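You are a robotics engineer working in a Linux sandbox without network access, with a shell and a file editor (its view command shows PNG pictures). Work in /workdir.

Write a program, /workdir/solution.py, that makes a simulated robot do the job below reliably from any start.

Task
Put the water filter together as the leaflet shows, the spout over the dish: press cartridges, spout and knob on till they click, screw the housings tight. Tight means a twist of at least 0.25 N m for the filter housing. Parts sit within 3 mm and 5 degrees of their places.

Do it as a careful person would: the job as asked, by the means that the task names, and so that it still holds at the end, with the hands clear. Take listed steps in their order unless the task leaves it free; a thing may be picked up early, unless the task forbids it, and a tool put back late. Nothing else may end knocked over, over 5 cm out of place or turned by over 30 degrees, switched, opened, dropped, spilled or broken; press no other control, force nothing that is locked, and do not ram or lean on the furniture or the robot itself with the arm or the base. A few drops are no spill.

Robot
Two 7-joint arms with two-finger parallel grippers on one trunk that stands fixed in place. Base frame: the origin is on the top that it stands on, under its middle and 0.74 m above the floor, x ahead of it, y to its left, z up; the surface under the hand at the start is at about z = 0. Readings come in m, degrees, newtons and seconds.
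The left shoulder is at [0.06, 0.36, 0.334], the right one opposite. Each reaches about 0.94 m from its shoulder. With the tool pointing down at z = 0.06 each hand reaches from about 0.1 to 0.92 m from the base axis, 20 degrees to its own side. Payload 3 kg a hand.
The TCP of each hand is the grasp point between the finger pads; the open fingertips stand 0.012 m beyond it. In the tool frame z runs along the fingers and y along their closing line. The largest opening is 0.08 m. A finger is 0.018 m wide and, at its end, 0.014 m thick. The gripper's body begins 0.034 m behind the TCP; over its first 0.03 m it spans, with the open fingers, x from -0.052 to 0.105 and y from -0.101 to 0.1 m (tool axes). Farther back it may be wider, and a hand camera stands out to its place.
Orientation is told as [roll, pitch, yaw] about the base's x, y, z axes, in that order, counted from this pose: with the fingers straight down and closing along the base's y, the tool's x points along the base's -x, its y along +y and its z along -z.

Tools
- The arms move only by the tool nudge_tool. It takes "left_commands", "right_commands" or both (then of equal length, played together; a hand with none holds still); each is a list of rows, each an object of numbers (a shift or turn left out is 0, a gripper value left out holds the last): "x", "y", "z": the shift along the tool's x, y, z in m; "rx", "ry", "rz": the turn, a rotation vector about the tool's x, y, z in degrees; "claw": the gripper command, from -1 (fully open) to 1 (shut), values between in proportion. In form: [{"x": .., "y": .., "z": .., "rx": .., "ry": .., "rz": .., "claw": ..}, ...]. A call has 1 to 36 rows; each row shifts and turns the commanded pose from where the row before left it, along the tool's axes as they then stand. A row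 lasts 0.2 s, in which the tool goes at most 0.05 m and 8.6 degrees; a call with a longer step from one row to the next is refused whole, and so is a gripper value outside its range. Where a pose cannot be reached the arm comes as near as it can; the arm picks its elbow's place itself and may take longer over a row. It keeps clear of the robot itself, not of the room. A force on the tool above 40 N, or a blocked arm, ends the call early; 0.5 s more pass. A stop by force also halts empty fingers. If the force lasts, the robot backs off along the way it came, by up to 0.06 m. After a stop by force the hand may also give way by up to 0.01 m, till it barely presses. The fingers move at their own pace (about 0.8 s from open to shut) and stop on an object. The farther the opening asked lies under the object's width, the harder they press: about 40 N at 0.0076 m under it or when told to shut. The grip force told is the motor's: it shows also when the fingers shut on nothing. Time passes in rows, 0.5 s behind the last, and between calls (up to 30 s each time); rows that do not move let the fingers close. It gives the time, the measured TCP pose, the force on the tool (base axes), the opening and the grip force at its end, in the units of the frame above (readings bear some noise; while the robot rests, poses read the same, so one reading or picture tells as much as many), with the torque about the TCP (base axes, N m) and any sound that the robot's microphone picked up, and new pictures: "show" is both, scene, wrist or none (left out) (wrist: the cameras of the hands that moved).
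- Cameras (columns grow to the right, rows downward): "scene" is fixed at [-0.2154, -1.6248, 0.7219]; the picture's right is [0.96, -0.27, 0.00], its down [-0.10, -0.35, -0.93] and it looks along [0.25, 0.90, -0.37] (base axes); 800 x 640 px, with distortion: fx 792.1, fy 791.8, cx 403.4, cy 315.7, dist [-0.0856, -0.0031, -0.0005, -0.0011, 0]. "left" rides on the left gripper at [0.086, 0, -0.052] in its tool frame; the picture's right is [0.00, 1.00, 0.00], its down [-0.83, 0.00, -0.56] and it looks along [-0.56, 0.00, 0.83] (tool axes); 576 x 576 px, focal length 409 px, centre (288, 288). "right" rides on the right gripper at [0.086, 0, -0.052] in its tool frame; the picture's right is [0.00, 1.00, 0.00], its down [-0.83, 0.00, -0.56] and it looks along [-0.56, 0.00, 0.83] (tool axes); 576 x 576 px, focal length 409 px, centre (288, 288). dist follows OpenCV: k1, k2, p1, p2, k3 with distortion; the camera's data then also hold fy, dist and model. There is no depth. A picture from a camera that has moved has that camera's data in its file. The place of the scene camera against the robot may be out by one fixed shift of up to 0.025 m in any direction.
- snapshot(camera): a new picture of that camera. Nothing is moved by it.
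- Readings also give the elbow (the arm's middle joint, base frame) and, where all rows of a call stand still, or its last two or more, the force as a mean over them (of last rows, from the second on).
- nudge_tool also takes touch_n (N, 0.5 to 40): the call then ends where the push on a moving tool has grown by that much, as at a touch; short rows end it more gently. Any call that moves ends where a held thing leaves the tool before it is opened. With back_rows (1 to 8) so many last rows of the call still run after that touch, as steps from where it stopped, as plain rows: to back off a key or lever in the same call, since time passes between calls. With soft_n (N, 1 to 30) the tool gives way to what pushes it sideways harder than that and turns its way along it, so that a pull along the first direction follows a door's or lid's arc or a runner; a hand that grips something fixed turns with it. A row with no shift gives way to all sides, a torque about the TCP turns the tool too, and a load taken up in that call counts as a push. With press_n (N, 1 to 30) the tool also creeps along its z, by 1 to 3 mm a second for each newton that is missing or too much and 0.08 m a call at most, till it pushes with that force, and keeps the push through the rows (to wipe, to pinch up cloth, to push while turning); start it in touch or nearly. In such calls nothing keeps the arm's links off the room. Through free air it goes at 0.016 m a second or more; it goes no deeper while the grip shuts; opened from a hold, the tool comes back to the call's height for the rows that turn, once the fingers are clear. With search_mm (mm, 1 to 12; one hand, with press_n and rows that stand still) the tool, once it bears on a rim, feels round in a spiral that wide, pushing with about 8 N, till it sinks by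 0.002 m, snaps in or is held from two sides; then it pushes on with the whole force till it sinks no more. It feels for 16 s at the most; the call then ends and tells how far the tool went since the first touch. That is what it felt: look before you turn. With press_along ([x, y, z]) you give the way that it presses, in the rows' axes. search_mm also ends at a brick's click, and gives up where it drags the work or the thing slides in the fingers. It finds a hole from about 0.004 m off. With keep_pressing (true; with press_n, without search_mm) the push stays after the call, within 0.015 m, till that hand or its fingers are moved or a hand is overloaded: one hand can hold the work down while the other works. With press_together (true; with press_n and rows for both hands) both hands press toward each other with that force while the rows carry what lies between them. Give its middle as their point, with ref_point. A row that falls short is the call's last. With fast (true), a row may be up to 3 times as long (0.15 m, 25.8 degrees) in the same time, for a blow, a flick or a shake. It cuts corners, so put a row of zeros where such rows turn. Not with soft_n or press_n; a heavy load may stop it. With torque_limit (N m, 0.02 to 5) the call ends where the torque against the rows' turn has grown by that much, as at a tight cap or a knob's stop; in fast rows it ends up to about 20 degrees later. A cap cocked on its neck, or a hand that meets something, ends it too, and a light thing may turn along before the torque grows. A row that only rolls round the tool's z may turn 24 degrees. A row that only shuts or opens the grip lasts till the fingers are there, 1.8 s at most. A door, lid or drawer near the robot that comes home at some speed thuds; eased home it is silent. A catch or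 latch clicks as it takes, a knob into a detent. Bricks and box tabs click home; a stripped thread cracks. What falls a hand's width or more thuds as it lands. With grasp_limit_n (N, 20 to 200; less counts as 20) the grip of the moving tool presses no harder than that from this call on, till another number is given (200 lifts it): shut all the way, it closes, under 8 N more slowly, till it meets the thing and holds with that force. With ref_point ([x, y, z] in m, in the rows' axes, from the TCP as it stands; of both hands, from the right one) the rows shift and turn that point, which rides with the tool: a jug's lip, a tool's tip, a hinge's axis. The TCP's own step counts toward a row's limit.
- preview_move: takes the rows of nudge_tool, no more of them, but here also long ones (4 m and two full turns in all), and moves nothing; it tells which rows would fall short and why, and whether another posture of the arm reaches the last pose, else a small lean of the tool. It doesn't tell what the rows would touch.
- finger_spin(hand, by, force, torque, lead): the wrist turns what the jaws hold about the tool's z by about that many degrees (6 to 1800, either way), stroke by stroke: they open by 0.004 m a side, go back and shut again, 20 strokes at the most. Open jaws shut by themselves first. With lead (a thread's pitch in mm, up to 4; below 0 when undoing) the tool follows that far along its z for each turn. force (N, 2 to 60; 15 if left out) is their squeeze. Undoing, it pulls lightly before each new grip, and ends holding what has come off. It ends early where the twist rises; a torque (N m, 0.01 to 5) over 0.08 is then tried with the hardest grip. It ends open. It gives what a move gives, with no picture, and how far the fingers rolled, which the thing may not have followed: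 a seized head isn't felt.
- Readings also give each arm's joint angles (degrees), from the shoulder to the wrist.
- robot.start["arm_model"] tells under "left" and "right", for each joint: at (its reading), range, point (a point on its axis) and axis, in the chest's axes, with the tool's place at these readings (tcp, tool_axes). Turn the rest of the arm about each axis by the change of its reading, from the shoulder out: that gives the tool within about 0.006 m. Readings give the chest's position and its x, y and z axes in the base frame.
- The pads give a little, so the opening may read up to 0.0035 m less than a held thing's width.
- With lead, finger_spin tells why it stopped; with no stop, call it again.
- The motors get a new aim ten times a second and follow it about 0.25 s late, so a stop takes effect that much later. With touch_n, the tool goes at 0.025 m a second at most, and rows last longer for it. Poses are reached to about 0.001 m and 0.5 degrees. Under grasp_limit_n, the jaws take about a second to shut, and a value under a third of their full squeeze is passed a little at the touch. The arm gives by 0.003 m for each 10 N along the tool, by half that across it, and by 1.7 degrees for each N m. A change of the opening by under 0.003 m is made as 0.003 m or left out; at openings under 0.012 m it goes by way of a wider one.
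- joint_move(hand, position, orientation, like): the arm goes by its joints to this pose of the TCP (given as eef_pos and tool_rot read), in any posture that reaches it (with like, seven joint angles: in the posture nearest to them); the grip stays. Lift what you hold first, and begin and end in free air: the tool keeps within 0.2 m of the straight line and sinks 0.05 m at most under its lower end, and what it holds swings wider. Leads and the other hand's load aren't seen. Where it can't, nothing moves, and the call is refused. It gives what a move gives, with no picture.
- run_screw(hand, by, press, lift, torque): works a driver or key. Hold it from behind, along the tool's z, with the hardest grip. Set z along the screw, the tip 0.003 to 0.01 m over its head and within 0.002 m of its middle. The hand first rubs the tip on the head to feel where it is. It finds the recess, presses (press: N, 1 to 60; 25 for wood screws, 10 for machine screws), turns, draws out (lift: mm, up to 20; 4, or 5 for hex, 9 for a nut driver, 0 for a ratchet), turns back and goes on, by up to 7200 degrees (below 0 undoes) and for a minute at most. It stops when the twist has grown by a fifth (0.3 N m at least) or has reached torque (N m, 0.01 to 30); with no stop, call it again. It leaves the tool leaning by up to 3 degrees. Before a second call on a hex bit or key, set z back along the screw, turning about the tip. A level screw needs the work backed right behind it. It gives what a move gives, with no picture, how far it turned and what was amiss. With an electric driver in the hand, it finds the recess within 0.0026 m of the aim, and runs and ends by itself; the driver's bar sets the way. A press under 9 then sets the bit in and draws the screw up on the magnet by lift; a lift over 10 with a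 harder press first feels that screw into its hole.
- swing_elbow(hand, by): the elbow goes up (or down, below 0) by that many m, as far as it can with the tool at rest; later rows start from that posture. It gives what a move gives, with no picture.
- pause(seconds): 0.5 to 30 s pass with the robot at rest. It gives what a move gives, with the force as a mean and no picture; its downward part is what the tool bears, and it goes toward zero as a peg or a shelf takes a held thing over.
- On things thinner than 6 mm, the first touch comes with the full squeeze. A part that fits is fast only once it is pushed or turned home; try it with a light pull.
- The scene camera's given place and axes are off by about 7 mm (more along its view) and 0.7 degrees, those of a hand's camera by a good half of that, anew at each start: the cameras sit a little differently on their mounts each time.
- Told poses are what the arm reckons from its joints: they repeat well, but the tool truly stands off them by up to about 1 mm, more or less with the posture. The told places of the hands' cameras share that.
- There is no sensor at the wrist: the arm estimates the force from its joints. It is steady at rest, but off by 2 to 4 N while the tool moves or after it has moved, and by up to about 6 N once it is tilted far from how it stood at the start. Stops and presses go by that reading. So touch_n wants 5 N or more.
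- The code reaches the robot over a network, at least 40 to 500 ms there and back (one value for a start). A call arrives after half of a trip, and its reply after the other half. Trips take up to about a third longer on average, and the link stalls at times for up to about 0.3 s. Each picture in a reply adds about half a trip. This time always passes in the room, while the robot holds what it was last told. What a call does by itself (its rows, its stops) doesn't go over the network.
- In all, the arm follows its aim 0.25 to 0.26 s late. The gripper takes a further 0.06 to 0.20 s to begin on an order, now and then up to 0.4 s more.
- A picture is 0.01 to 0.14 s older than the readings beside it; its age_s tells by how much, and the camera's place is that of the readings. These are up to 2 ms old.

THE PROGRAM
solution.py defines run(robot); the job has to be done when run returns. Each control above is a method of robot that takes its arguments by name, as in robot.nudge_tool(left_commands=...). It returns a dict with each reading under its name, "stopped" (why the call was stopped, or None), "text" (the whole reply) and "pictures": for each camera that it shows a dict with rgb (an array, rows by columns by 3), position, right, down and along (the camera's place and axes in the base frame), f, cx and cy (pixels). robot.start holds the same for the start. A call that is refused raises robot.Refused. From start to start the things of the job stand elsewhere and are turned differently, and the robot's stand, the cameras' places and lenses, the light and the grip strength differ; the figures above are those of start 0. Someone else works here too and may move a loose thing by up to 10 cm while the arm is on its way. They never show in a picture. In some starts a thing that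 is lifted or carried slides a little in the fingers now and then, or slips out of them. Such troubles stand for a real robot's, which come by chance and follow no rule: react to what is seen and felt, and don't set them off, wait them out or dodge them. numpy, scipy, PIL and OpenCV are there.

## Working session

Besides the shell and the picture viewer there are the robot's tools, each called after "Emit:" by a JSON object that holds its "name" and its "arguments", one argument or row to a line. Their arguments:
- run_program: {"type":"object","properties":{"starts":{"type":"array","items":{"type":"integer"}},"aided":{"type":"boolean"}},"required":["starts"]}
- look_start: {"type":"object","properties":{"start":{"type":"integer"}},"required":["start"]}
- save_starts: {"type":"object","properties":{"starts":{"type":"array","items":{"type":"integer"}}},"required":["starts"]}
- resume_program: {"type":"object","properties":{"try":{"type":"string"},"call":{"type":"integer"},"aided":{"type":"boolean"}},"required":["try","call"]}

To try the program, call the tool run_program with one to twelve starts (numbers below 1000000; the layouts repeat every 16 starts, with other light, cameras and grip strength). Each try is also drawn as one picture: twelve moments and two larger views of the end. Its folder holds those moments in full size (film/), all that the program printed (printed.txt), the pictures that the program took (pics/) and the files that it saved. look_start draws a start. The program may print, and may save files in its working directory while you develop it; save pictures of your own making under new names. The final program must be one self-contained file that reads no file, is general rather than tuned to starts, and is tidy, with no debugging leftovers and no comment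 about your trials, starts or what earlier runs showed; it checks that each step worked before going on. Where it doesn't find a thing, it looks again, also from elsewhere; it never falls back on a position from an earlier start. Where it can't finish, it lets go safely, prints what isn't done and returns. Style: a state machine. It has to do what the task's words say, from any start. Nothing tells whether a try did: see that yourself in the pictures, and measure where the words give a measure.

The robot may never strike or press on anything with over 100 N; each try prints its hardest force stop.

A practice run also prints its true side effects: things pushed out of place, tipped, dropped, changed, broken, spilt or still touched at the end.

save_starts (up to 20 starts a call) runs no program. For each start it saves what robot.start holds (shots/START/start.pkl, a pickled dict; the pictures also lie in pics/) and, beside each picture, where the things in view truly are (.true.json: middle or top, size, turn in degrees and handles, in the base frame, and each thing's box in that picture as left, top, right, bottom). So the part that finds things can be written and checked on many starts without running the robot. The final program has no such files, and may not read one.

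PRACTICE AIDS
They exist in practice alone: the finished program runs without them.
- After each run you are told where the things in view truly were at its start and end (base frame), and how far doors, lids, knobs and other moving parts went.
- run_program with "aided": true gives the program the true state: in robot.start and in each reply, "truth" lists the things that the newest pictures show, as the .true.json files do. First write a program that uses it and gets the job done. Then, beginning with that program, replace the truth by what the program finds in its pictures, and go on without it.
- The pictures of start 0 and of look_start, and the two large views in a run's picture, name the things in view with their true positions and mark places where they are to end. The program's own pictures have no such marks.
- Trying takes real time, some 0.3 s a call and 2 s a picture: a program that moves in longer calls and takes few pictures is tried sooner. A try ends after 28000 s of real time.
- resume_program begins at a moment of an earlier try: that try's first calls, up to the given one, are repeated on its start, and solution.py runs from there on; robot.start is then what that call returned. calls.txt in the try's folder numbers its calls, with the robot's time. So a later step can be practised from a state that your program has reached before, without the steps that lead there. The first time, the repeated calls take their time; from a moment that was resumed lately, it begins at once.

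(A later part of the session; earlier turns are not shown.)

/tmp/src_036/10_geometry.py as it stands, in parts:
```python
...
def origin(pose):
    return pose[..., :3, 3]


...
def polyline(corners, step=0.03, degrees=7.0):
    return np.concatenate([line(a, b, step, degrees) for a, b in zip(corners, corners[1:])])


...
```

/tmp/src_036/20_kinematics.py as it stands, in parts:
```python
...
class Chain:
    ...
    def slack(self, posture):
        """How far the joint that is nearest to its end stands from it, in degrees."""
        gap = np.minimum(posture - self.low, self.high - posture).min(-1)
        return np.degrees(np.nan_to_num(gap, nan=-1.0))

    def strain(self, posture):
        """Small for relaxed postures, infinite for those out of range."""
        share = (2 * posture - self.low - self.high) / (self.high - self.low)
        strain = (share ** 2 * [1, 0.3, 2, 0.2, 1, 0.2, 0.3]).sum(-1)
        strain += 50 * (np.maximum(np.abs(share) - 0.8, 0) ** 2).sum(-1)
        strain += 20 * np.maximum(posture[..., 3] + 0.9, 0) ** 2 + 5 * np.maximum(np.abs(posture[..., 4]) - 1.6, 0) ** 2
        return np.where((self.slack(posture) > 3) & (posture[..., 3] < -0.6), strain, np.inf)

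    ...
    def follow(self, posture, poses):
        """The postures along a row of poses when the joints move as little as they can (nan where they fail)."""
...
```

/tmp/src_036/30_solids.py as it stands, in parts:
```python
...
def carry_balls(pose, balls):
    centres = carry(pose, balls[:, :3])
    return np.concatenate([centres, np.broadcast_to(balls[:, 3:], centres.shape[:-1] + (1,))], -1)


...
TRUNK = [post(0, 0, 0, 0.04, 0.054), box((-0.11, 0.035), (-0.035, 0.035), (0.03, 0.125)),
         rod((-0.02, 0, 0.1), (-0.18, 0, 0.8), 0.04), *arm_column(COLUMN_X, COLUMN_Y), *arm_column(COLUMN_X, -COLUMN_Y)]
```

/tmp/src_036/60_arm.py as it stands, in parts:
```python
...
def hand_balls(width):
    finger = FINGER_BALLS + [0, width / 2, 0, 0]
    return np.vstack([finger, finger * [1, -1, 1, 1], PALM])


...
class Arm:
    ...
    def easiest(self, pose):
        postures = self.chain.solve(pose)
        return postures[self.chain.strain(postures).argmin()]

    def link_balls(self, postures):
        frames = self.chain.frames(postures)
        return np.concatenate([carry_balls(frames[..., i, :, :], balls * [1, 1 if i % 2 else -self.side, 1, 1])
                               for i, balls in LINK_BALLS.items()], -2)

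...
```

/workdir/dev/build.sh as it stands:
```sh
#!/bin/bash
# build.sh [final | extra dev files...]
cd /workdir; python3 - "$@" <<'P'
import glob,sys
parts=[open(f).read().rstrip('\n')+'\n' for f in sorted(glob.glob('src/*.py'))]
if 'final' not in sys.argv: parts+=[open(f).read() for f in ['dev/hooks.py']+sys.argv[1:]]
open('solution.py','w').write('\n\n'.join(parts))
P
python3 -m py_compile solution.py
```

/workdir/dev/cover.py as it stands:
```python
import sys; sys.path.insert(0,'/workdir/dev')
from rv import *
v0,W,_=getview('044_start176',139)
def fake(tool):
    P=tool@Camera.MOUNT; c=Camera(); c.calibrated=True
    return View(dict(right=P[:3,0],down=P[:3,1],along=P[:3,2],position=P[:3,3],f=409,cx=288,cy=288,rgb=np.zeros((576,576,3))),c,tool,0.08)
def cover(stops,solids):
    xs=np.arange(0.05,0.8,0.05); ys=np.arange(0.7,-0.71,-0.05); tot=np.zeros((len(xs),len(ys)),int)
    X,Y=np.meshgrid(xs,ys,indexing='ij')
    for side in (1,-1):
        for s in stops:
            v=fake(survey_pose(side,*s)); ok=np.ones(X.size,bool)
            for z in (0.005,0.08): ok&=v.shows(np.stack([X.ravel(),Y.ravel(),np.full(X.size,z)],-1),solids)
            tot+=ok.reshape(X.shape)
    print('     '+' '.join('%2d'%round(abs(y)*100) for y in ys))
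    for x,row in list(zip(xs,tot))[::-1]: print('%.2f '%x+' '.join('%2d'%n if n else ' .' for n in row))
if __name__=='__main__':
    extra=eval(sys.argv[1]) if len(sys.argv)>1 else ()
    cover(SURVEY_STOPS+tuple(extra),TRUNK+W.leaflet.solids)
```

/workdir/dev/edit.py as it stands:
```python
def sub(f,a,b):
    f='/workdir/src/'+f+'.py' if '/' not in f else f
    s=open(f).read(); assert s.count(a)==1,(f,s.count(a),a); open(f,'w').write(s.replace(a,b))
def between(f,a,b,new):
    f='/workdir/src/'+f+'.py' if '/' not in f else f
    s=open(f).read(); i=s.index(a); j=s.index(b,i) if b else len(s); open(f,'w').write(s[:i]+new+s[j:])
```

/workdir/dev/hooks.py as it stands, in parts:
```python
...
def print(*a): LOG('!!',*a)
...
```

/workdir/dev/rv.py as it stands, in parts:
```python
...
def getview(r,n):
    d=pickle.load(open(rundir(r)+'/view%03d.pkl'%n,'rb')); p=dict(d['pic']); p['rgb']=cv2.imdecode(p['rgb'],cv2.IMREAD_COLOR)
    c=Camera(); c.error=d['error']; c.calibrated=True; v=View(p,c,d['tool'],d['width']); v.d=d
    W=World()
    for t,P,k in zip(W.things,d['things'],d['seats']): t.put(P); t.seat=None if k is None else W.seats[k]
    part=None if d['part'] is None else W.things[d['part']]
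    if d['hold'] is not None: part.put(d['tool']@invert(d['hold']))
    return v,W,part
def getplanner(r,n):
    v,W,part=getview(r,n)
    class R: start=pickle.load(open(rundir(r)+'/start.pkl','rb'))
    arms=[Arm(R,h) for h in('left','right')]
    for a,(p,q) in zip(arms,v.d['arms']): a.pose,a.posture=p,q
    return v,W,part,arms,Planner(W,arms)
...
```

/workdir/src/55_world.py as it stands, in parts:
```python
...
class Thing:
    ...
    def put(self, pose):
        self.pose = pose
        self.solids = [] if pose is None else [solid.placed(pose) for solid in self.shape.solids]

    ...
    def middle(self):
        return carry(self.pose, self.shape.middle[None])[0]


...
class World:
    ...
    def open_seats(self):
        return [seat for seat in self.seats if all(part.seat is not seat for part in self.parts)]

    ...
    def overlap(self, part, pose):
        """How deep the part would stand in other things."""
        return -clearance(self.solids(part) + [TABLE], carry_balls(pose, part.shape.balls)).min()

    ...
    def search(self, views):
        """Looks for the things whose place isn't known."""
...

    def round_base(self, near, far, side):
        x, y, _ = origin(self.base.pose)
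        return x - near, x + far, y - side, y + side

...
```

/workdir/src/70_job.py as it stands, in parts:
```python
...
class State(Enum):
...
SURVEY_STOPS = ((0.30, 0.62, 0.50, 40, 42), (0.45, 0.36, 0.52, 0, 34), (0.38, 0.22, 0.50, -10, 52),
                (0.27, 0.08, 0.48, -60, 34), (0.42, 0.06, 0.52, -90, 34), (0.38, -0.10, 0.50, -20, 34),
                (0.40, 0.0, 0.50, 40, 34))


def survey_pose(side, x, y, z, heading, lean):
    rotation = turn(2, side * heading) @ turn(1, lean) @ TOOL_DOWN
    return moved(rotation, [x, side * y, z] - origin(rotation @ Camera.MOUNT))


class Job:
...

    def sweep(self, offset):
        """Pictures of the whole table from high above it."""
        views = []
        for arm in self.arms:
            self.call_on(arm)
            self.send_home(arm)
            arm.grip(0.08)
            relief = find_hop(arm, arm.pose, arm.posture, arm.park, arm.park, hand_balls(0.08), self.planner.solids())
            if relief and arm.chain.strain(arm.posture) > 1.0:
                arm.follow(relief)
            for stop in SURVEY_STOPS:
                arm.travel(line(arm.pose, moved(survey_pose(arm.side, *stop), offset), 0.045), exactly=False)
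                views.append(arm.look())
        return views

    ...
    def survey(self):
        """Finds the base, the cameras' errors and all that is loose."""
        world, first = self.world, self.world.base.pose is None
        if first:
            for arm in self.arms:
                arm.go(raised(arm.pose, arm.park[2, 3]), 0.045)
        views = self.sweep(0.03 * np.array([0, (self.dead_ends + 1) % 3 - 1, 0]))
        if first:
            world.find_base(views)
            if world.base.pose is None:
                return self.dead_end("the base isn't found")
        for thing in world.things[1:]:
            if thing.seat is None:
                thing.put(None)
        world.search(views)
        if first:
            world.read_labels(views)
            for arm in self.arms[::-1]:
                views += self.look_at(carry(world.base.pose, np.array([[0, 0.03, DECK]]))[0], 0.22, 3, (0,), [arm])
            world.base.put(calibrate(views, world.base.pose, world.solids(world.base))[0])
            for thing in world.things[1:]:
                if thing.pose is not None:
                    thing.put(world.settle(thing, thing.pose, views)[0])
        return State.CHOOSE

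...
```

```bash
cd /workdir; cat > /tmp/e5.py <<'E'
import sys; sys.path.insert(0,'/workdir/dev')
from edit import *
sub('55_world','''    def round_base(self, near, far, side):
''','''    def search_anew(self, views):
        """Looks for all that isn't fitted. What isn't found keeps its place until that is seen from nearby."""
        things = [thing for thing in self.things[1:] if thing.seat is None]
        former = [(thing.shape, thing.pose) for thing in things if thing.pose is not None]
        for thing in things:
            thing.put(None)
        self.search(views)
        for thing, (shape, pose) in itertools.product(things, former):
            if thing.pose is None and thing.shape is shape:
                thing.put(None if thing in self.parts and self.overlap(thing, pose) > 0.006 else pose)

    def round_base(self, near, far, side):
''')
sub('70_job','''        for thing in world.things[1:]:
            if thing.seat is None:
                thing.put(None)
        world.search(views)
''','''        world.search_anew(views)
''')
sub('70_job','''                (0.40, 0.0, 0.50, 40, 34))
''','''                (0.40, 0.0, 0.50, 40, 34))
# Further stops of a repeated survey, for the far corners of the table.
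CORNER_STOPS = ((0.36, 0.56, 0.48, 0, 10), (0.54, 0.54, 0.50, 25, 34))
''')
sub('70_job','''    def sweep(self, offset):''','''    def sweep(self, stops, offset):''')
sub('70_job','''            for stop in SURVEY_STOPS:''','''            for stop in stops:''')
sub('70_job','''        views = self.sweep(0.03 * np.array([0, (self.dead_ends + 1) % 3 - 1, 0]))
''','''        stops = SURVEY_STOPS if first else CORNER_STOPS + SURVEY_STOPS
        views = self.sweep(stops, 0.03 * np.array([0, (self.dead_ends + 1) % 3 - 1, 0]))
''')
E
python3 /tmp/e5.py; python3 dev/cover.py "CORNER_STOPS" | head -10; cat > /tmp/t.py <<'E'
import sys; sys.path.insert(0,'/workdir/dev')
from rv import *
# reach of the stops, from the postures that real runs had when parked
import re
for r,n in (('044_start176',139),('044_start176',154),('044_start169',30),('042_start157',105)):
    v,W,part,arms,P=getplanner(r,n)
    for a in arms:
        for q0 in (a.easiest(a.park),)+((a.posture,) if a.parked else ()):
            for stops in (SURVEY_STOPS,CORNER_STOPS+SURVEY_STOPS):
                path=polyline([a.park]+[survey_pose(a.side,*s) for s in stops],0.045,8.4)
                q=a.chain.follow(q0,path)
                print(r,a.hand,len(stops),'slack %.0f strain %.1f'%(a.chain.slack(q).min(),a.chain.strain(q).max()),'maxx %.2f minz %.2f'%((lambda b:((b[...,0]+b[...,3]).max(),(b[...,2]-b[...,3]).min()))(carry_balls(path,hand_balls(0.08)))))
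    if r!='044_start176': break
# re-survey of 176 with the known places kept
v,W,part=getview('044_start176',99); views=[getview('044_start176',n)[0] for n in range(100,114)]
print([t.shape.name for t in W.things if t.pose is None]); W.search_anew(views)
print([(t.shape.name,None if t.pose is None else t.middle.round(3).tolist()) for t in W.things if t.seat is None])
E
python3 /tmp/t.py | uniq
```

```text
     70 65 60 55 50 45 40 35 30 25 20 15 10  5  0  5 10 15 20 25 30 35 40 45 50 55 60 65 70
0.75  2  2  2  2  3  2  2  2  1  1  1  .  .  .  .  .  .  .  .  .  .  2  2  2  3  2  2  2  2
0.70  2  2  2  2  3  3  3  3  3  2  2  1  .  .  .  .  .  .  .  .  .  2  3  3  3  2  2  2  2
0.65  2  2  2  2  3  3  3  4  4  3  2  4  .  .  .  .  .  .  .  .  .  3  3  3  3  2  2  2  2
0.60  2  2  2  2  3  3  3  5  5  5  4  4  .  .  .  .  .  .  .  .  .  3  3  3  3  2  2  2  2
0.55  2  4  3  3  3  3  3  4  5  6  6  7  1  .  .  .  .  .  .  .  .  4  3  3  3  3  3  4  2
0.50  3  4  3  3  3  4  3  4  6  7  9  8  9  7  6  7  9  8  9  7  6  4  3  4  3  3  3  4  3
0.45  3  4  4  3  4  4  4  4  7  7  9  9 10  8  8  8 10  9  9  7  7  4  4  4  4  3  4  4  3
0.40  3  4  4  4  4  4  6  9  8  7  9 10 10  8  8  8 10 10  9  7  8  9  6  4  4  4  4  4  3
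0.35  3  4  4  4  5  5  7  9  8  6  9 10 10  8  8  8 10 10  9  6  8  9  7  5  5  4  4  4  3
044_start176 left 7 slack 49 strain 0.2 maxx 0.68 minz 0.37
044_start176 left 9 slack 45 strain 0.2 maxx 0.75 minz 0.37
044_start176 right 7 slack 49 strain 0.2 maxx 0.68 minz 0.37
044_start176 right 9 slack 45 strain 0.2 maxx 0.75 minz 0.37
044_start176 right 7 slack 50 strain 0.3 maxx 0.68 minz 0.37
044_start176 right 9 slack 46 strain 0.3 maxx 0.75 minz 0.37
044_start176 left 7 slack 49 strain 0.2 maxx 0.68 minz 0.37
044_start176 left 9 slack 45 strain 0.2 maxx 0.75 minz 0.37
044_start176 right 7 slack 49 strain 0.2 maxx 0.68 minz 0.37
044_start176 right 9 slack 45 strain 0.2 maxx 0.75 minz 0.37
044_start176 right 7 slack 51 strain 0.4 maxx 0.68 minz 0.37
044_start176 right 9 slack 46 strain 0.5 maxx 0.75 minz 0.37
044_start169 left 7 slack 49 strain 0.2 maxx 0.68 minz 0.37
044_start169 left 9 slack 45 strain 0.2 maxx 0.75 minz 0.37
044_start169 right 7 slack 49 strain 0.2 maxx 0.68 minz 0.37
044_start169 right 9 slack 45 strain 0.2 maxx 0.75 minz 0.37
044_start169 right 7 slack 49 strain 0.3 maxx 0.68 minz 0.37
044_start169 right 9 slack 45 strain 0.3 maxx 0.75 minz 0.37
['housing']
[('base', [0.36, -0.119, 0.026]), ('leaflet', [0.619, -0.109, 0.133]), ('spout rest', [0.35, -0.4, 0.014]), ('housing', [0.35, 0.219, 0.028]), ('knob', [0.267, -0.134, 0.013]), ('dish', [0.302, -0.499, 0.01]), ('spout', [0.527, -0.474, 0.075])]
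```

```bash
cd /workdir; ls runs/044_start176 | grep -v "^view" | head; ls runs/044_start176/film | head -20; python3 - <<'E'
import cv2,glob
ims=[cv2.imread(sorted(glob.glob(f'/workdir/runs/044_start{s}/film/*.png'))[0]) for s in (176,173,165,168)]
import numpy as np
ims=[cv2.resize(i,(640,int(640*i.shape[0]/i.shape[1]))) for i in ims]
cv2.imwrite('/workdir/v/a.png',np.vstack([np.hstack(ims[:2]),np.hstack(ims[2:])]))
E
```

```text
calls.txt
film
film.png
log.txt
pics
preview1.pkl
preview2.pkl
preview3.pkl
printed.txt
solution.py
00_0s.png
01_56s.png
02_128s.png
03_206s.png
04_291s.png
05_445s.png
06_623s.png
07_904s.png
08_1107s.png
09_1397s.png
10_1666s.png
11_1974s.png
```

View /workdir/v/a.png

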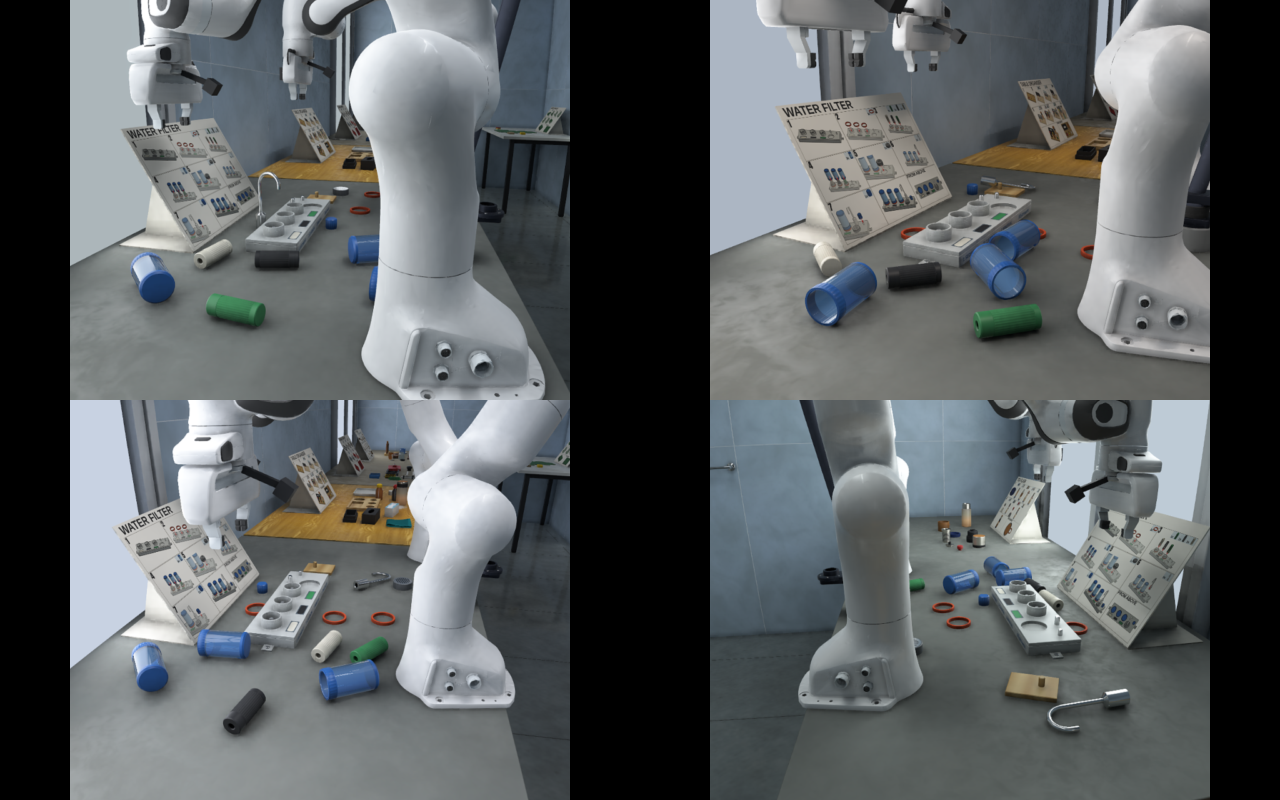

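```bash
cd /workdir; cat > /tmp/t.py <<'E'
import sys; sys.path.insert(0,'/workdir/dev')
from cover import *
v,W,part,arms,P=getplanner('044_start176',139)
for extra in ([(0.52,0.48,0.50,80,30),(0.38,0.55,0.48,0,10)],[(0.54,0.52,0.50,90,34),(0.40,0.52,0.48,10,8)],[(0.46,0.60,0.50,40,26),(0.38,0.50,0.48,0,5)]):
    print(extra)
    for a in arms:
        path=polyline([a.park]+[survey_pose(a.side,*s) for s in tuple(extra)+SURVEY_STOPS[:1]],0.045,8.4)
        q=a.chain.follow(a.easiest(a.park),path); b=np.concatenate([carry_balls(path,hand_balls(0.08)),a.link_balls(q)[:,4:]],1)
        print(a.hand,'slack %.0f strain %.1f'%(a.chain.slack(q).min(),a.chain.strain(q).max()),'maxx %.2f minz %.2f maxy %.2f'%((b[...,0]+b[...,3]).max(),(b[...,2]-b[...,3]).min(),(np.abs(b[...,1])+b[...,3]).max()))
    import io,contextlib
    s=io.StringIO()
    with contextlib.redirect_stdout(s): cover(SURVEY_STOPS+tuple(extra),TRUNK+W.leaflet.solids)
    print('\n'.join(l[:45] for l in s.getvalue().split('\n')[:9]))
E
python3 /tmp/t.py
```

```text
[(0.52, 0.48, 0.5, 80, 30), (0.38, 0.55, 0.48, 0, 10)]
left slack 48 strain 0.2 maxx 0.64 minz 0.39 maxy 0.80
right slack 48 strain 0.2 maxx 0.64 minz 0.39 maxy 0.80
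     70 65 60 55 50 45 40 35 30 25 20 15 10  
0.75  1  1  1  2  3  3  3  2  2  2  2  .  .  
0.70  2  1  2  2  3  3  3  3  3  3  3  1  .  
0.65  2  2  2  2  3  3  3  4  4  4  2  4  .  
0.60  2  2  2  2  3  3  3  5  5  5  4  4  .  
0.55  2  4  3  3  3  3  3  4  5  7  6  7  1  
0.50  3  4  3  3  3  4  3  4  6  7  8  8  9  
0.45  3  4  4  3  4  4  4  4  7  7  8  9 10  
0.40  2  4  4  4  4  4  6  9  8  7  8 10 10  
[(0.54, 0.52, 0.5, 90, 34), (0.4, 0.52, 0.48, 10, 8)]
left slack 49 strain 0.2 maxx 0.65 minz 0.39 maxy 0.80
right slack 49 strain 0.2 maxx 0.65 minz 0.39 maxy 0.80
     70 65 60 55 50 45 40 35 30 25 20 15 10  
0.75  1  1  2  2  3  3  3  3  3  3  1  .  .  
0.70  1  1  2  2  3  3  3  4  4  4  2  1  .  
0.65  2  2  2  2  3  3  3  4  4  4  2  4  .  
0.60  2  2  2  2  3  3  3  5  5  4  4  4  .  
0.55  2  4  3  3  3  3  3  4  5  6  6  7  1  
0.50  3  4  3  3  3  4  3  4  6  7  8  8  9  
0.45  3  4  4  3  4  4  4  4  7  7  8  9 10  
0.40  3  4  4  4  4  4  6  9  8  7  8 10 10  
[(0.46, 0.6, 0.5, 40, 26), (0.38, 0.5, 0.48, 0, 5)]
left slack 47 strain 0.1 maxx 0.64 minz 0.39 maxy 0.80
right slack 47 strain 0.1 maxx 0.64 minz 0.39 maxy 0.80
     70 65 60 55 50 45 40 35 30 25 20 15 10  
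0.75  2  2  1  1  3  3  2  2  2  2  2  1  .  
0.70  2  2  2  2  3  3  2  3  3  3  3  2  .  
0.65  2  2  2  2  3  3  3  3  3  3  3  4  .  
0.60  2  2  2  2  3  3  3  5  4  4  5  4  .  
0.55  2  4  3  3  3  3  3  4  4  6  7  7  1  
0.50  3  4  3  3  3  4  3  4  6  7  8  8  9  
0.45  3  4  4  3  4  4  4  4  7  7  8  9 10  
0.40  3  4  4  4  4  4  6  9  7  6  8 10 10  
```

```bash
cd /workdir; python3 - <<'E'
import sys; sys.path.insert(0,'/workdir/dev')
from edit import *
sub('70_job','CORNER_STOPS = ((0.36, 0.56, 0.48, 0, 10), (0.54, 0.54, 0.50, 25, 34))','CORNER_STOPS = ((0.54, 0.52, 0.50, 90, 34), (0.40, 0.52, 0.48, 10, 8))')
E
grep -v seatfit runs/044_start170/log.txt | grep -B12 -A14 "doesn't screw" | cut -c1-170; echo ------; grep -v seatfit runs/044_start169/log.txt | grep -B12 -A8 "no way" | cut -c1-170
```

```text
   width 0.0556
   v78 fit housi d(1.6 -0.3 -0.9) rot[0 0 0] sup 0.80 truth-fit (-0.7 -0.3 -0.6)
   feel off (1.1 0.7 6.1)
   v79 check d(0.8 -0.5 0.0) turn 0 sup 0.69 truth-fit (-0.8 0.3 -0.0)
PLAN 999s left housing at [0.511 0.43  0.049] grip z92 tilt 0 -> seat
   v80 appro d(-0.0 0.2 -0.0) turn 0 sup 0.83 truth-fit (-0.7 0.1 -0.0)
   width 0.0551
   v81 fit housi d(-0.7 0.3 -0.1) rot[-1  0  0] sup 0.83 truth-fit (0.4 0.5 -0.0)
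   feel off (-0.1 0.2 10.3)
   stopped: the twist at the wrist rose to the torque asked for
   screwed (1100, 0.5) (872.0, True) h 7.9 ['fingers rolled: 872.0']
   screwed (-1400, 1.0) (-940.0, False) h 14.8 ['fingers rolled: -940.0']
!! Setback: the housing doesn't screw down
   (v82 in screw)
RECOVER
   feel off (-0.2 0.3 0.3)
LOOK_AGAIN
PLAN 1205s right housing at [0.418 0.17  0.094] grip z92 tilt 0 -> seat
   v87 appro d(-0.2 0.4 -0.0) turn 0 sup 0.84 truth-fit (0.0 -0.3 0.1)
   width 0.0551
   stopped: the twist at the wrist rose to the torque asked for
   screwed (1100, 0.5) (872.0, True) h -7.4 ['fingers rolled: 872.0']
PLAN 1292s right housing at [0.098 0.181 0.028] grip z16 tilt 105 -> lie
   v89 appro d(-0.5 0.1 0.0) turn 0 sup 0.84 truth-fit (-0.2 -0.2 -0.2)
   width 0.0548
   v90 fit housi d(-0.0 0.2 -0.9) rot[0 0 0] sup 0.85 truth-fit (-0.2 -0.1 -0.4)
   feel off (-1.0 0.0 5.6)
------
   v22 fit seal  d(-1.3 0.0 -0.8) rot[-1  0  0] sup 0.98 truth-fit (0.5 1.3 -0.5)
   v22 fit base d(0.6 0.3 0.9) rot[0 0 0] sup 0.90 
   feel off (-0.8 -0.4 -0.2)
   v23 check d(-0.1 -0.3 0.0) turn 0 sup 0.94 truth-fit (-0.8 0.9 -0.0)
PLAN 180s right seal ring at [0.249 0.149 0.004] grip z16 tilt 0 -> seat
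   v24 appro d(-0.2 -0.0 -0.0) turn 0 sup 0.99 truth-fit (0.3 0.5 -0.0)
   width 0.0051
   v25 fit seal  d(-0.5 0.5 0.3) rot[ 0 -1  0] sup 0.89 truth-fit (0.2 -0.1 0.9)
   feel off (0.2 -0.1 0.6)
   v26 check d(-0.1 0.9 0.0) turn 0 sup 0.98 truth-fit (0.4 0.6 0.0)
NO PLAN
NO PLAN
!! Setback: there is no way to the seal ring
   (v27 in choose)
SURVEY
SURVEYED ['white', 'black', 'green'] missing [] base (409.7 -70.5 -0.0) ['(-1.5 -1.3 -2.2)', '(-0.6 -0.7 -4.8)']
PLAN 337s right spout at [ 0.513 -0.009  0.014] grip z144 tilt 94 -> lie
   v42 appro d(-0.7 1.4 0.0) turn 1 sup 0.72 truth-fit (-0.3 1.0 0.3)
   width 0.0093
   v43 fit spout d(1.5 0.8 -0.9) rot[1 2 0] sup 0.67 truth-fit (-0.3 0.5 -1.1)
   feel off (-0.2 -0.4 10.4)
```

```bash
cd /workdir; grep -h "screwed (1100" runs/0[34]*/log.txt | awk '{gsub(/[(),]/,""); printf "%d %s %d\n", $4/50, $5, $7/3}' | sort | uniq -c | sort -k2,2n | awk '{printf "n=%s turn~%d %s h~%d\n",$1,$2*50,$3,$4*3}'; grep -l "doesn't screw" runs/0[34]*/log.txt; grep -n "finger_spin" runs/044_start170/calls.txt | head -5 | cut -c1-300
```

```text
n=1 turn~0 False h~9
n=2 turn~0 False h~27
n=4 turn~0 True h~0
n=107 turn~0 h h~0
n=2 turn~50 True h~0
n=1 turn~100 False h~27
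n=1 turn~150 True h~0
n=1 turn~250 True h~3
n=1 turn~300 True h~0
n=2 turn~800 False h~0
n=1 turn~850 True h~3
n=1 turn~850 True h~6
n=2 turn~850 True h~-6
n=65 turn~850 True h~0
n=2 turn~900 False h~0
n=117 turn~900 True h~0
n=1 turn~950 True h~0
n=3 turn~950 False h~0
n=1 turn~1000 False h~0
n=1 turn~1050 False h~3
runs/030_start13/log.txt
runs/034_start117/log.txt
runs/041_start149/log.txt
runs/044_start170/log.txt
425:425 919.8 s finger_spin
485:485 1091.3 s finger_spin
486:486 1160.8 s finger_spin
515:515 1289.3 s finger_spin
615:615 1582.9 s finger_spin
```

```bash
cd /workdir; cat > dev/resurvey.py <<'E'
_choose=Job.choose
def _c(self):
    seats=self.world.open_seats()
    if seats and seats[0].step in (3,5) and not _J.get('re%d'%seats[0].step):
        _J['re%d'%seats[0].step]=1; return State.SURVEY
    return _choose(self)
Job.choose=_c
E
bash dev/build.sh dev/resurvey.py; awk 'length>120' src/*.py | wc -l
```

```text
0
```

Emit:
{"name": "run_program", "arguments": {
  "starts": [176,157],
  "aided": true
}}

```text
start 176: the program ran to its end; ended at 1790 s after 790 calls; force stops 0; side effects: none; picture: runs/045_start176/film.png
truly, at the start (base frame, m): seal ring middle [0.191, -0.5, 0.004], turned -36.0 degrees; seal ring middle [0.212, -0.297, 0.004], turned -8.0 degrees; drip dish middle [0.302, -0.499, 0.01], turned -41.0 degrees; sediment cartridge middle [0.461, 0.128, 0.017], turned -101.0 degrees; filter housing middle [0.082, 0.22, 0.028], turned -9.0 degrees; carbon cartridge middle [0.325, 0.126, 0.017], turned 12.0 degrees; filter housing middle [0.142, 0.055, 0.028], turned -158.0 degrees; mineral cartridge middle [0.327, 0.322, 0.017], turned 171.0 degrees; filter housing middle [0.504, 0.273, 0.028], turned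 -45.0 degrees; spout middle [0.419, -0.09, 0.075], turned -102.0 degrees; tap knob middle [0.267, -0.135, 0.013], turned 117.0 degrees; leaflet middle [0.619, -0.11, 0.133], turned -90.0 degrees; spout rest middle [0.35, -0.4, 0.014], turned -90.0 degrees
truly, at the end (base frame, m): seal ring middle [0.368, -0.066, 0.034], turned 86.0 degrees; seal ring middle [0.367, 0.02, 0.034], turned -44.0 degrees; seal ring middle [0.368, -0.151, 0.034], turned -153.0 degrees; drip dish middle [0.34, -0.222, 0.032], turned -73.0 degrees; filter housing middle [0.368, -0.15, 0.087], turned 162.0 degrees; filter housing middle [0.368, 0.02, 0.087], turned -108.0 degrees; filter housing middle [0.368, -0.065, 0.087], turned 107.0 degrees; spout middle [0.371, -0.222, 0.105], turned -91.0 degrees; tap knob middle [0.38, -0.278, 0.043], turned -90.0 degrees
setbacks 6 open 0

start 157: the program ran to its end; ended at 1119 s after 523 calls; force stops 0; side effects: none; picture: runs/045_start157/film.png
truly, at the start (base frame, m): seal ring middle [0.507, 0.211, 0.004], turned -77.0 degrees; seal ring middle [0.153, 0.144, 0.004], turned -96.0 degrees; drip dish middle [0.2, -0.228, 0.01], turned -48.0 degrees; sediment cartridge middle [0.555, 0.42, 0.017], turned 142.0 degrees; filter housing middle [0.432, 0.523, 0.028], turned 95.0 degrees; carbon cartridge middle [0.386, 0.407, 0.017], turned -136.0 degrees; filter housing middle [0.268, 0.349, 0.028], turned 136.0 degrees; mineral cartridge middle [0.199, 0.471, 0.017], turned -137.0 degrees; filter housing middle [0.289, 0.215, 0.028], turned 82.0 degrees; spout middle [0.479, -0.229, 0.015], turned -124.0 degrees; tap knob middle [0.546, -0.135, 0.013], turned -99.0 degrees; leaflet middle [0.669, 0.14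, 0.133], turned -90.0 degrees; spout rest middle [0.47, -0.179, 0.014], turned -90.0 degrees
truly, at the end (base frame, m): seal ring middle [0.418, 0.185, 0.034], turned -75.0 degrees; seal ring middle [0.417, 0.27, 0.034], turned -91.0 degrees; seal ring middle [0.418, 0.1, 0.034], turned 75.0 degrees; drip dish middle [0.2, -0.228, 0.01], turned -48.0 degrees; sediment cartridge middle [0.418, 0.272, 0.073], turned -74.0 degrees; filter housing middle [0.432, 0.523, 0.028], turned 95.0 degrees; carbon cartridge middle [0.418, 0.185, 0.073], turned 49.0 degrees; filter housing middle [0.21, 0.031, 0.028], turned 45.0 degrees; filter housing middle [0.289, 0.215, 0.028], turned 82.0 degrees; spout middle [0.479, -0.229, 0.015], turned -124.0 degrees; tap knob middle [0.546, -0.135, 0.013], turned -99.0 degrees
setbacks 5 open 7
```

```bash
cd /workdir; grep -v seatfit runs/045_start157/log.txt | sed -n '28,200p' | cut -c1-180 | tail -75; grep -c . runs/045_start176/log.txt; grep "SURVEYED\|^!!" runs/045_start176/log.txt | cut -c1-120
```

```text
   heard: snap
   press 22  h 0.3 
PLAN 437s left white cartridge at [0.556 0.42  0.017] grip z69 tilt 90 -> up
   v42 appro d(0.3 -0.7 -0.0) turn 0 sup 0.84 truth-fit (-1.3 0.4 -0.1)
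   width 0.0324
   hop err 5.0
   hop err 0.0
   v43 fit white d(-0.6 0.1 -1.8) rot[0 1 0] sup 0.80 truth-fit (-0.4 -1.2 1.3)
   feel off (0.5 -0.0 5.2)
   v44 check d(0.9 1.6 -0.0) turn 0 sup 0.58 truth-fit (-0.9 -2.9 0.5)
PLAN 477s left white cartridge at [0.571 0.472 0.042] grip z67 tilt 20 -> seat
   v45 appro d(-0.3 -2.5 0.0) turn 0 sup 0.81 truth-fit (-0.6 -0.4 0.5)
   width 0.0329
   v46 fit white d(-1.5 0.6 0.6) rot[0 1 0] sup 0.84 truth-fit (-0.7 1.4 0.5)
   feel off (-0.0 -0.5 11.5)
   press 15  h 4.8 
   press 22  h 3.5 
   heard: snap
   press 30  h -0.1 
PLAN 524s left green cartridge at [0.2   0.472 0.017] grip z16 tilt 132 -> lie
   v48 appro d(0.3 0.7 -0.0) turn 0 sup 0.97 truth-fit (-1.2 -1.2 -0.1)
   width 0.0333
   v49 fit green d(-1.4 -0.1 1.0) rot[0 0 0] sup 0.95 truth-fit (-0.8 -1.4 -0.4)
   feel off (-0.1 -0.5 5.8)
   v50 check d(1.7 -0.2 -0.0) turn 0 sup 0.98 truth-fit (0.3 -1.0 -0.1)
PLAN 561s left green cartridge at [0.592 0.51  0.017] grip z55 tilt 60 -> up
   hop err 0.0
   hop err 2.0
   hop err 3.0
   v51 appro d(0.0 -1.3 -0.0) turn 0 sup 0.87 truth-fit (0.3 0.2 -0.1)
   width 0.0319
   v52 fit green d(-1.3 0.5 0.2) rot[0 0 0] sup 0.60 truth-fit (-0.5 -1.6 0.8)
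   feel off (-0.0 0.5 4.8)
   v53 check d(0.2 0.0 -0.0) turn 0 sup 0.78 truth-fit (-0.2 -1.3 0.5)
PLAN 608s left green cartridge at [0.57  0.49  0.042] grip z52 tilt 0 -> seat
   v54 appro d(0.7 -0.4 -0.0) turn 0 sup 0.84 truth-fit (-0.9 -0.9 0.5)
   width 0.0326
   v55 fit green d(-0.5 0.6 0.8) rot[0 0 0] sup 0.61 truth-fit (-0.9 -0.8 -18.1)
   feel off (0.7 0.3 3.2)
   stopped: stopped in row 8 (left hand): it sank and bears again, or is held from two sides; the commanded pose is now the measured one
   press 10 {'search_mm': 4} h 22.3  touch: [0.0019, 0.001, -0.0048]
   press 15  h 22.2 
   heard: snap
   press 22  h 18.5 
   heard: pop
!! Setback: the green cartridge doesn't stay on its seat
LOOK_AGAIN
SURVEY
   heard: thud, thud
SURVEYED ['white', 'black', 'green'] missing ['green cartridge'] base (410.4 130.3 -0.0) ['(-3.1 -0.3 -8.5)', '(1.0 -6.9 2.0)']
!! Setback: no green cartridge is found
   (v81 in choose)
SURVEY
SURVEYED ['white', 'black', 'green'] missing ['green cartridge'] base (410.4 130.3 -0.0) ['(-3.1 -0.3 -8.5)', '(1.0 -6.9 2.0)']
!! Setback: no green cartridge is found
   (v100 in choose)
SURVEY
SURVEYED ['white', 'black', 'green'] missing ['green cartridge'] base (410.4 130.3 -0.0) ['(-3.1 -0.3 -8.5)', '(1.0 -6.9 2.0)']
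!! Setback: no green cartridge is found
   (v119 in choose)
SURVEY
   hop err 2.0
   hop err 0.0
SURVEYED ['white', 'black', 'green'] missing ['green cartridge'] base (410.4 130.3 -0.0) ['(-3.1 -0.3 -8.5)', '(1.0 -6.9 2.0)']
!! Setback: no green cartridge is found
   (v138 in choose)
LEAVE
!! Not done: a green cartridge isn't fitted.
!! Not done: a housing isn't fitted.
!! Not done: a housing isn't fitted.
!! Not done: a housing isn't fitted.
!! Not done: a dish isn't fitted.
!! Not done: a spout isn't fitted.
!! Not done: a knob isn't fitted.
END clock 1119 real 995
295
SURVEYED ['white', 'black', 'green'] missing [] base (360.2 -119.4 -0.0) ['(4.7 -3.0 2.5)', '(3.2 -5.0 -3.0)']
!! Setback: stopped in row 4 (left hand): the held thing left the tool; the commanded pose is now the measured one
!! Setback: stopped in row 5 (left hand): the held thing left the tool; the commanded pose is now the measured one
!! Setback: stopped in row 7 (left hand): the held thing left the tool; the commanded pose is now the measured one
!! Setback: stopped in row 7 (left hand): the held thing left the tool; the commanded pose is now the measured one
!! Setback: stopped in row 8 (right hand): the held thing left the tool; the commanded pose is now the measured one
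!! hop off 10.0
SURVEYED ['white', 'black', 'green'] missing [] base (360.2 -119.4 -0.0) ['(4.7 -3.0 2.5)', '(3.2 -5.0 -3.0)']
SURVEYED ['white', 'black', 'green'] missing [] base (360.2 -119.4 -0.0) ['(4.7 -3.0 2.5)', '(3.2 -5.0 -3.0)']
!! Setback: the way is out of reach
```

```bash
cd /workdir; python3 dev/rv.py 045_start157 55 56 57 58 59 63; python3 - <<'E'
import sys; sys.path.insert(0,'/workdir/dev')
from rv import *
for n in range(54,68):
    v,W,part=getview('045_start157',n); print(n,v.d['state'],v.d['hand'],'w %.4f'%v.d['width'],origin(v.tool).round(3),[(x['centre'],x.get('tilt')) for x in v.d['truth'] if 'mineral' in x['name']])
E
grep -n "" runs/045_start157/calls.txt | awk '$2>625 && $2<680' | cut -c1-80; head -c 1500 runs/045_start157/printed.txt
```

```text
54 approach left w 0.0580 [0.57  0.49  0.112] [([0.57, 0.489, 0.043], 0)]
55 align left w 0.0324 [0.417 0.101 0.121] [([0.416, 0.101, 0.093], 1)]
56 check left w 0.0443 [0.421 0.102 0.148] [([0.423, 0.096, 0.12], 1)]
57 check left w 0.0443 [0.46  0.101 0.232] [([0.443, 0.095, 0.209], 34)]
58 check left w 0.0443 [0.446 0.148 0.227] [([0.441, 0.151, 0.199], 1)]
59 look_again left w 0.0443 [0.471 0.192 0.301] [([0.466, 0.195, 0.273], 0)]
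60 look_again left w 0.0443 [0.384 0.1   0.322] [([0.375, 0.094, 0.296], 17)]
61 look_again right w 0.0797 [0.508 0.047 0.303] [([0.254, 0.716, 0.432], 1)]
62 look_again right w 0.0797 [ 0.418 -0.005  0.302] [([0.254, 0.716, 0.432], 1)]
63 survey left w 0.0799 [0.541 0.562 0.41 ] [([0.564, 0.546, 0.387], 34)]
64 survey left w 0.0799 [0.476 0.533 0.417] [([0.476, 0.509, 0.389], 8)]
65 survey left w 0.0799 [0.322 0.64  0.404] [([0.322, 0.609, 0.383], 42)]
66 survey left w 0.0799 [0.493 0.359 0.429] [([0.422, 0.801, 0.017], 90)]
67 survey left w 0.0799 [0.39  0.219 0.401] [([0.422, 0.801, 0.017], 90)]
310:310 629.2 s nudge_tool
311:311 629.3 s snapshot
312:312 630.8 s nudge_tool
313:313 632.4 s nudge_tool
314:314 641.1 s nudge_tool
315:315 643.4 s nudge_tool
316:316 644.3 s nudge_tool
317:317 646.5 s nudge_tool
318:318 647.4 s nudge_tool
319:319 649.5 s nudge_tool
320:320 651.4 s nudge_tool
321:321 651.5 s snapshot
322:322 652.1 s preview_move
323:323 655.7 s nudge_tool
324:324 655.9 s snapshot
325:325 656.4 s preview_move
326:326 662.9 s nudge_tool
327:327 663.0 s snapshot
328:328 663.5 s preview_move
329:329 665.6 s nudge_tool
330:330 665.8 s snapshot
331:331 666.3 s preview_move
332:332 672.8 s nudge_tool
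333:333 673.0 s snapshot
334:334 673.5 s preview_move
setbacks 5 open 7
```

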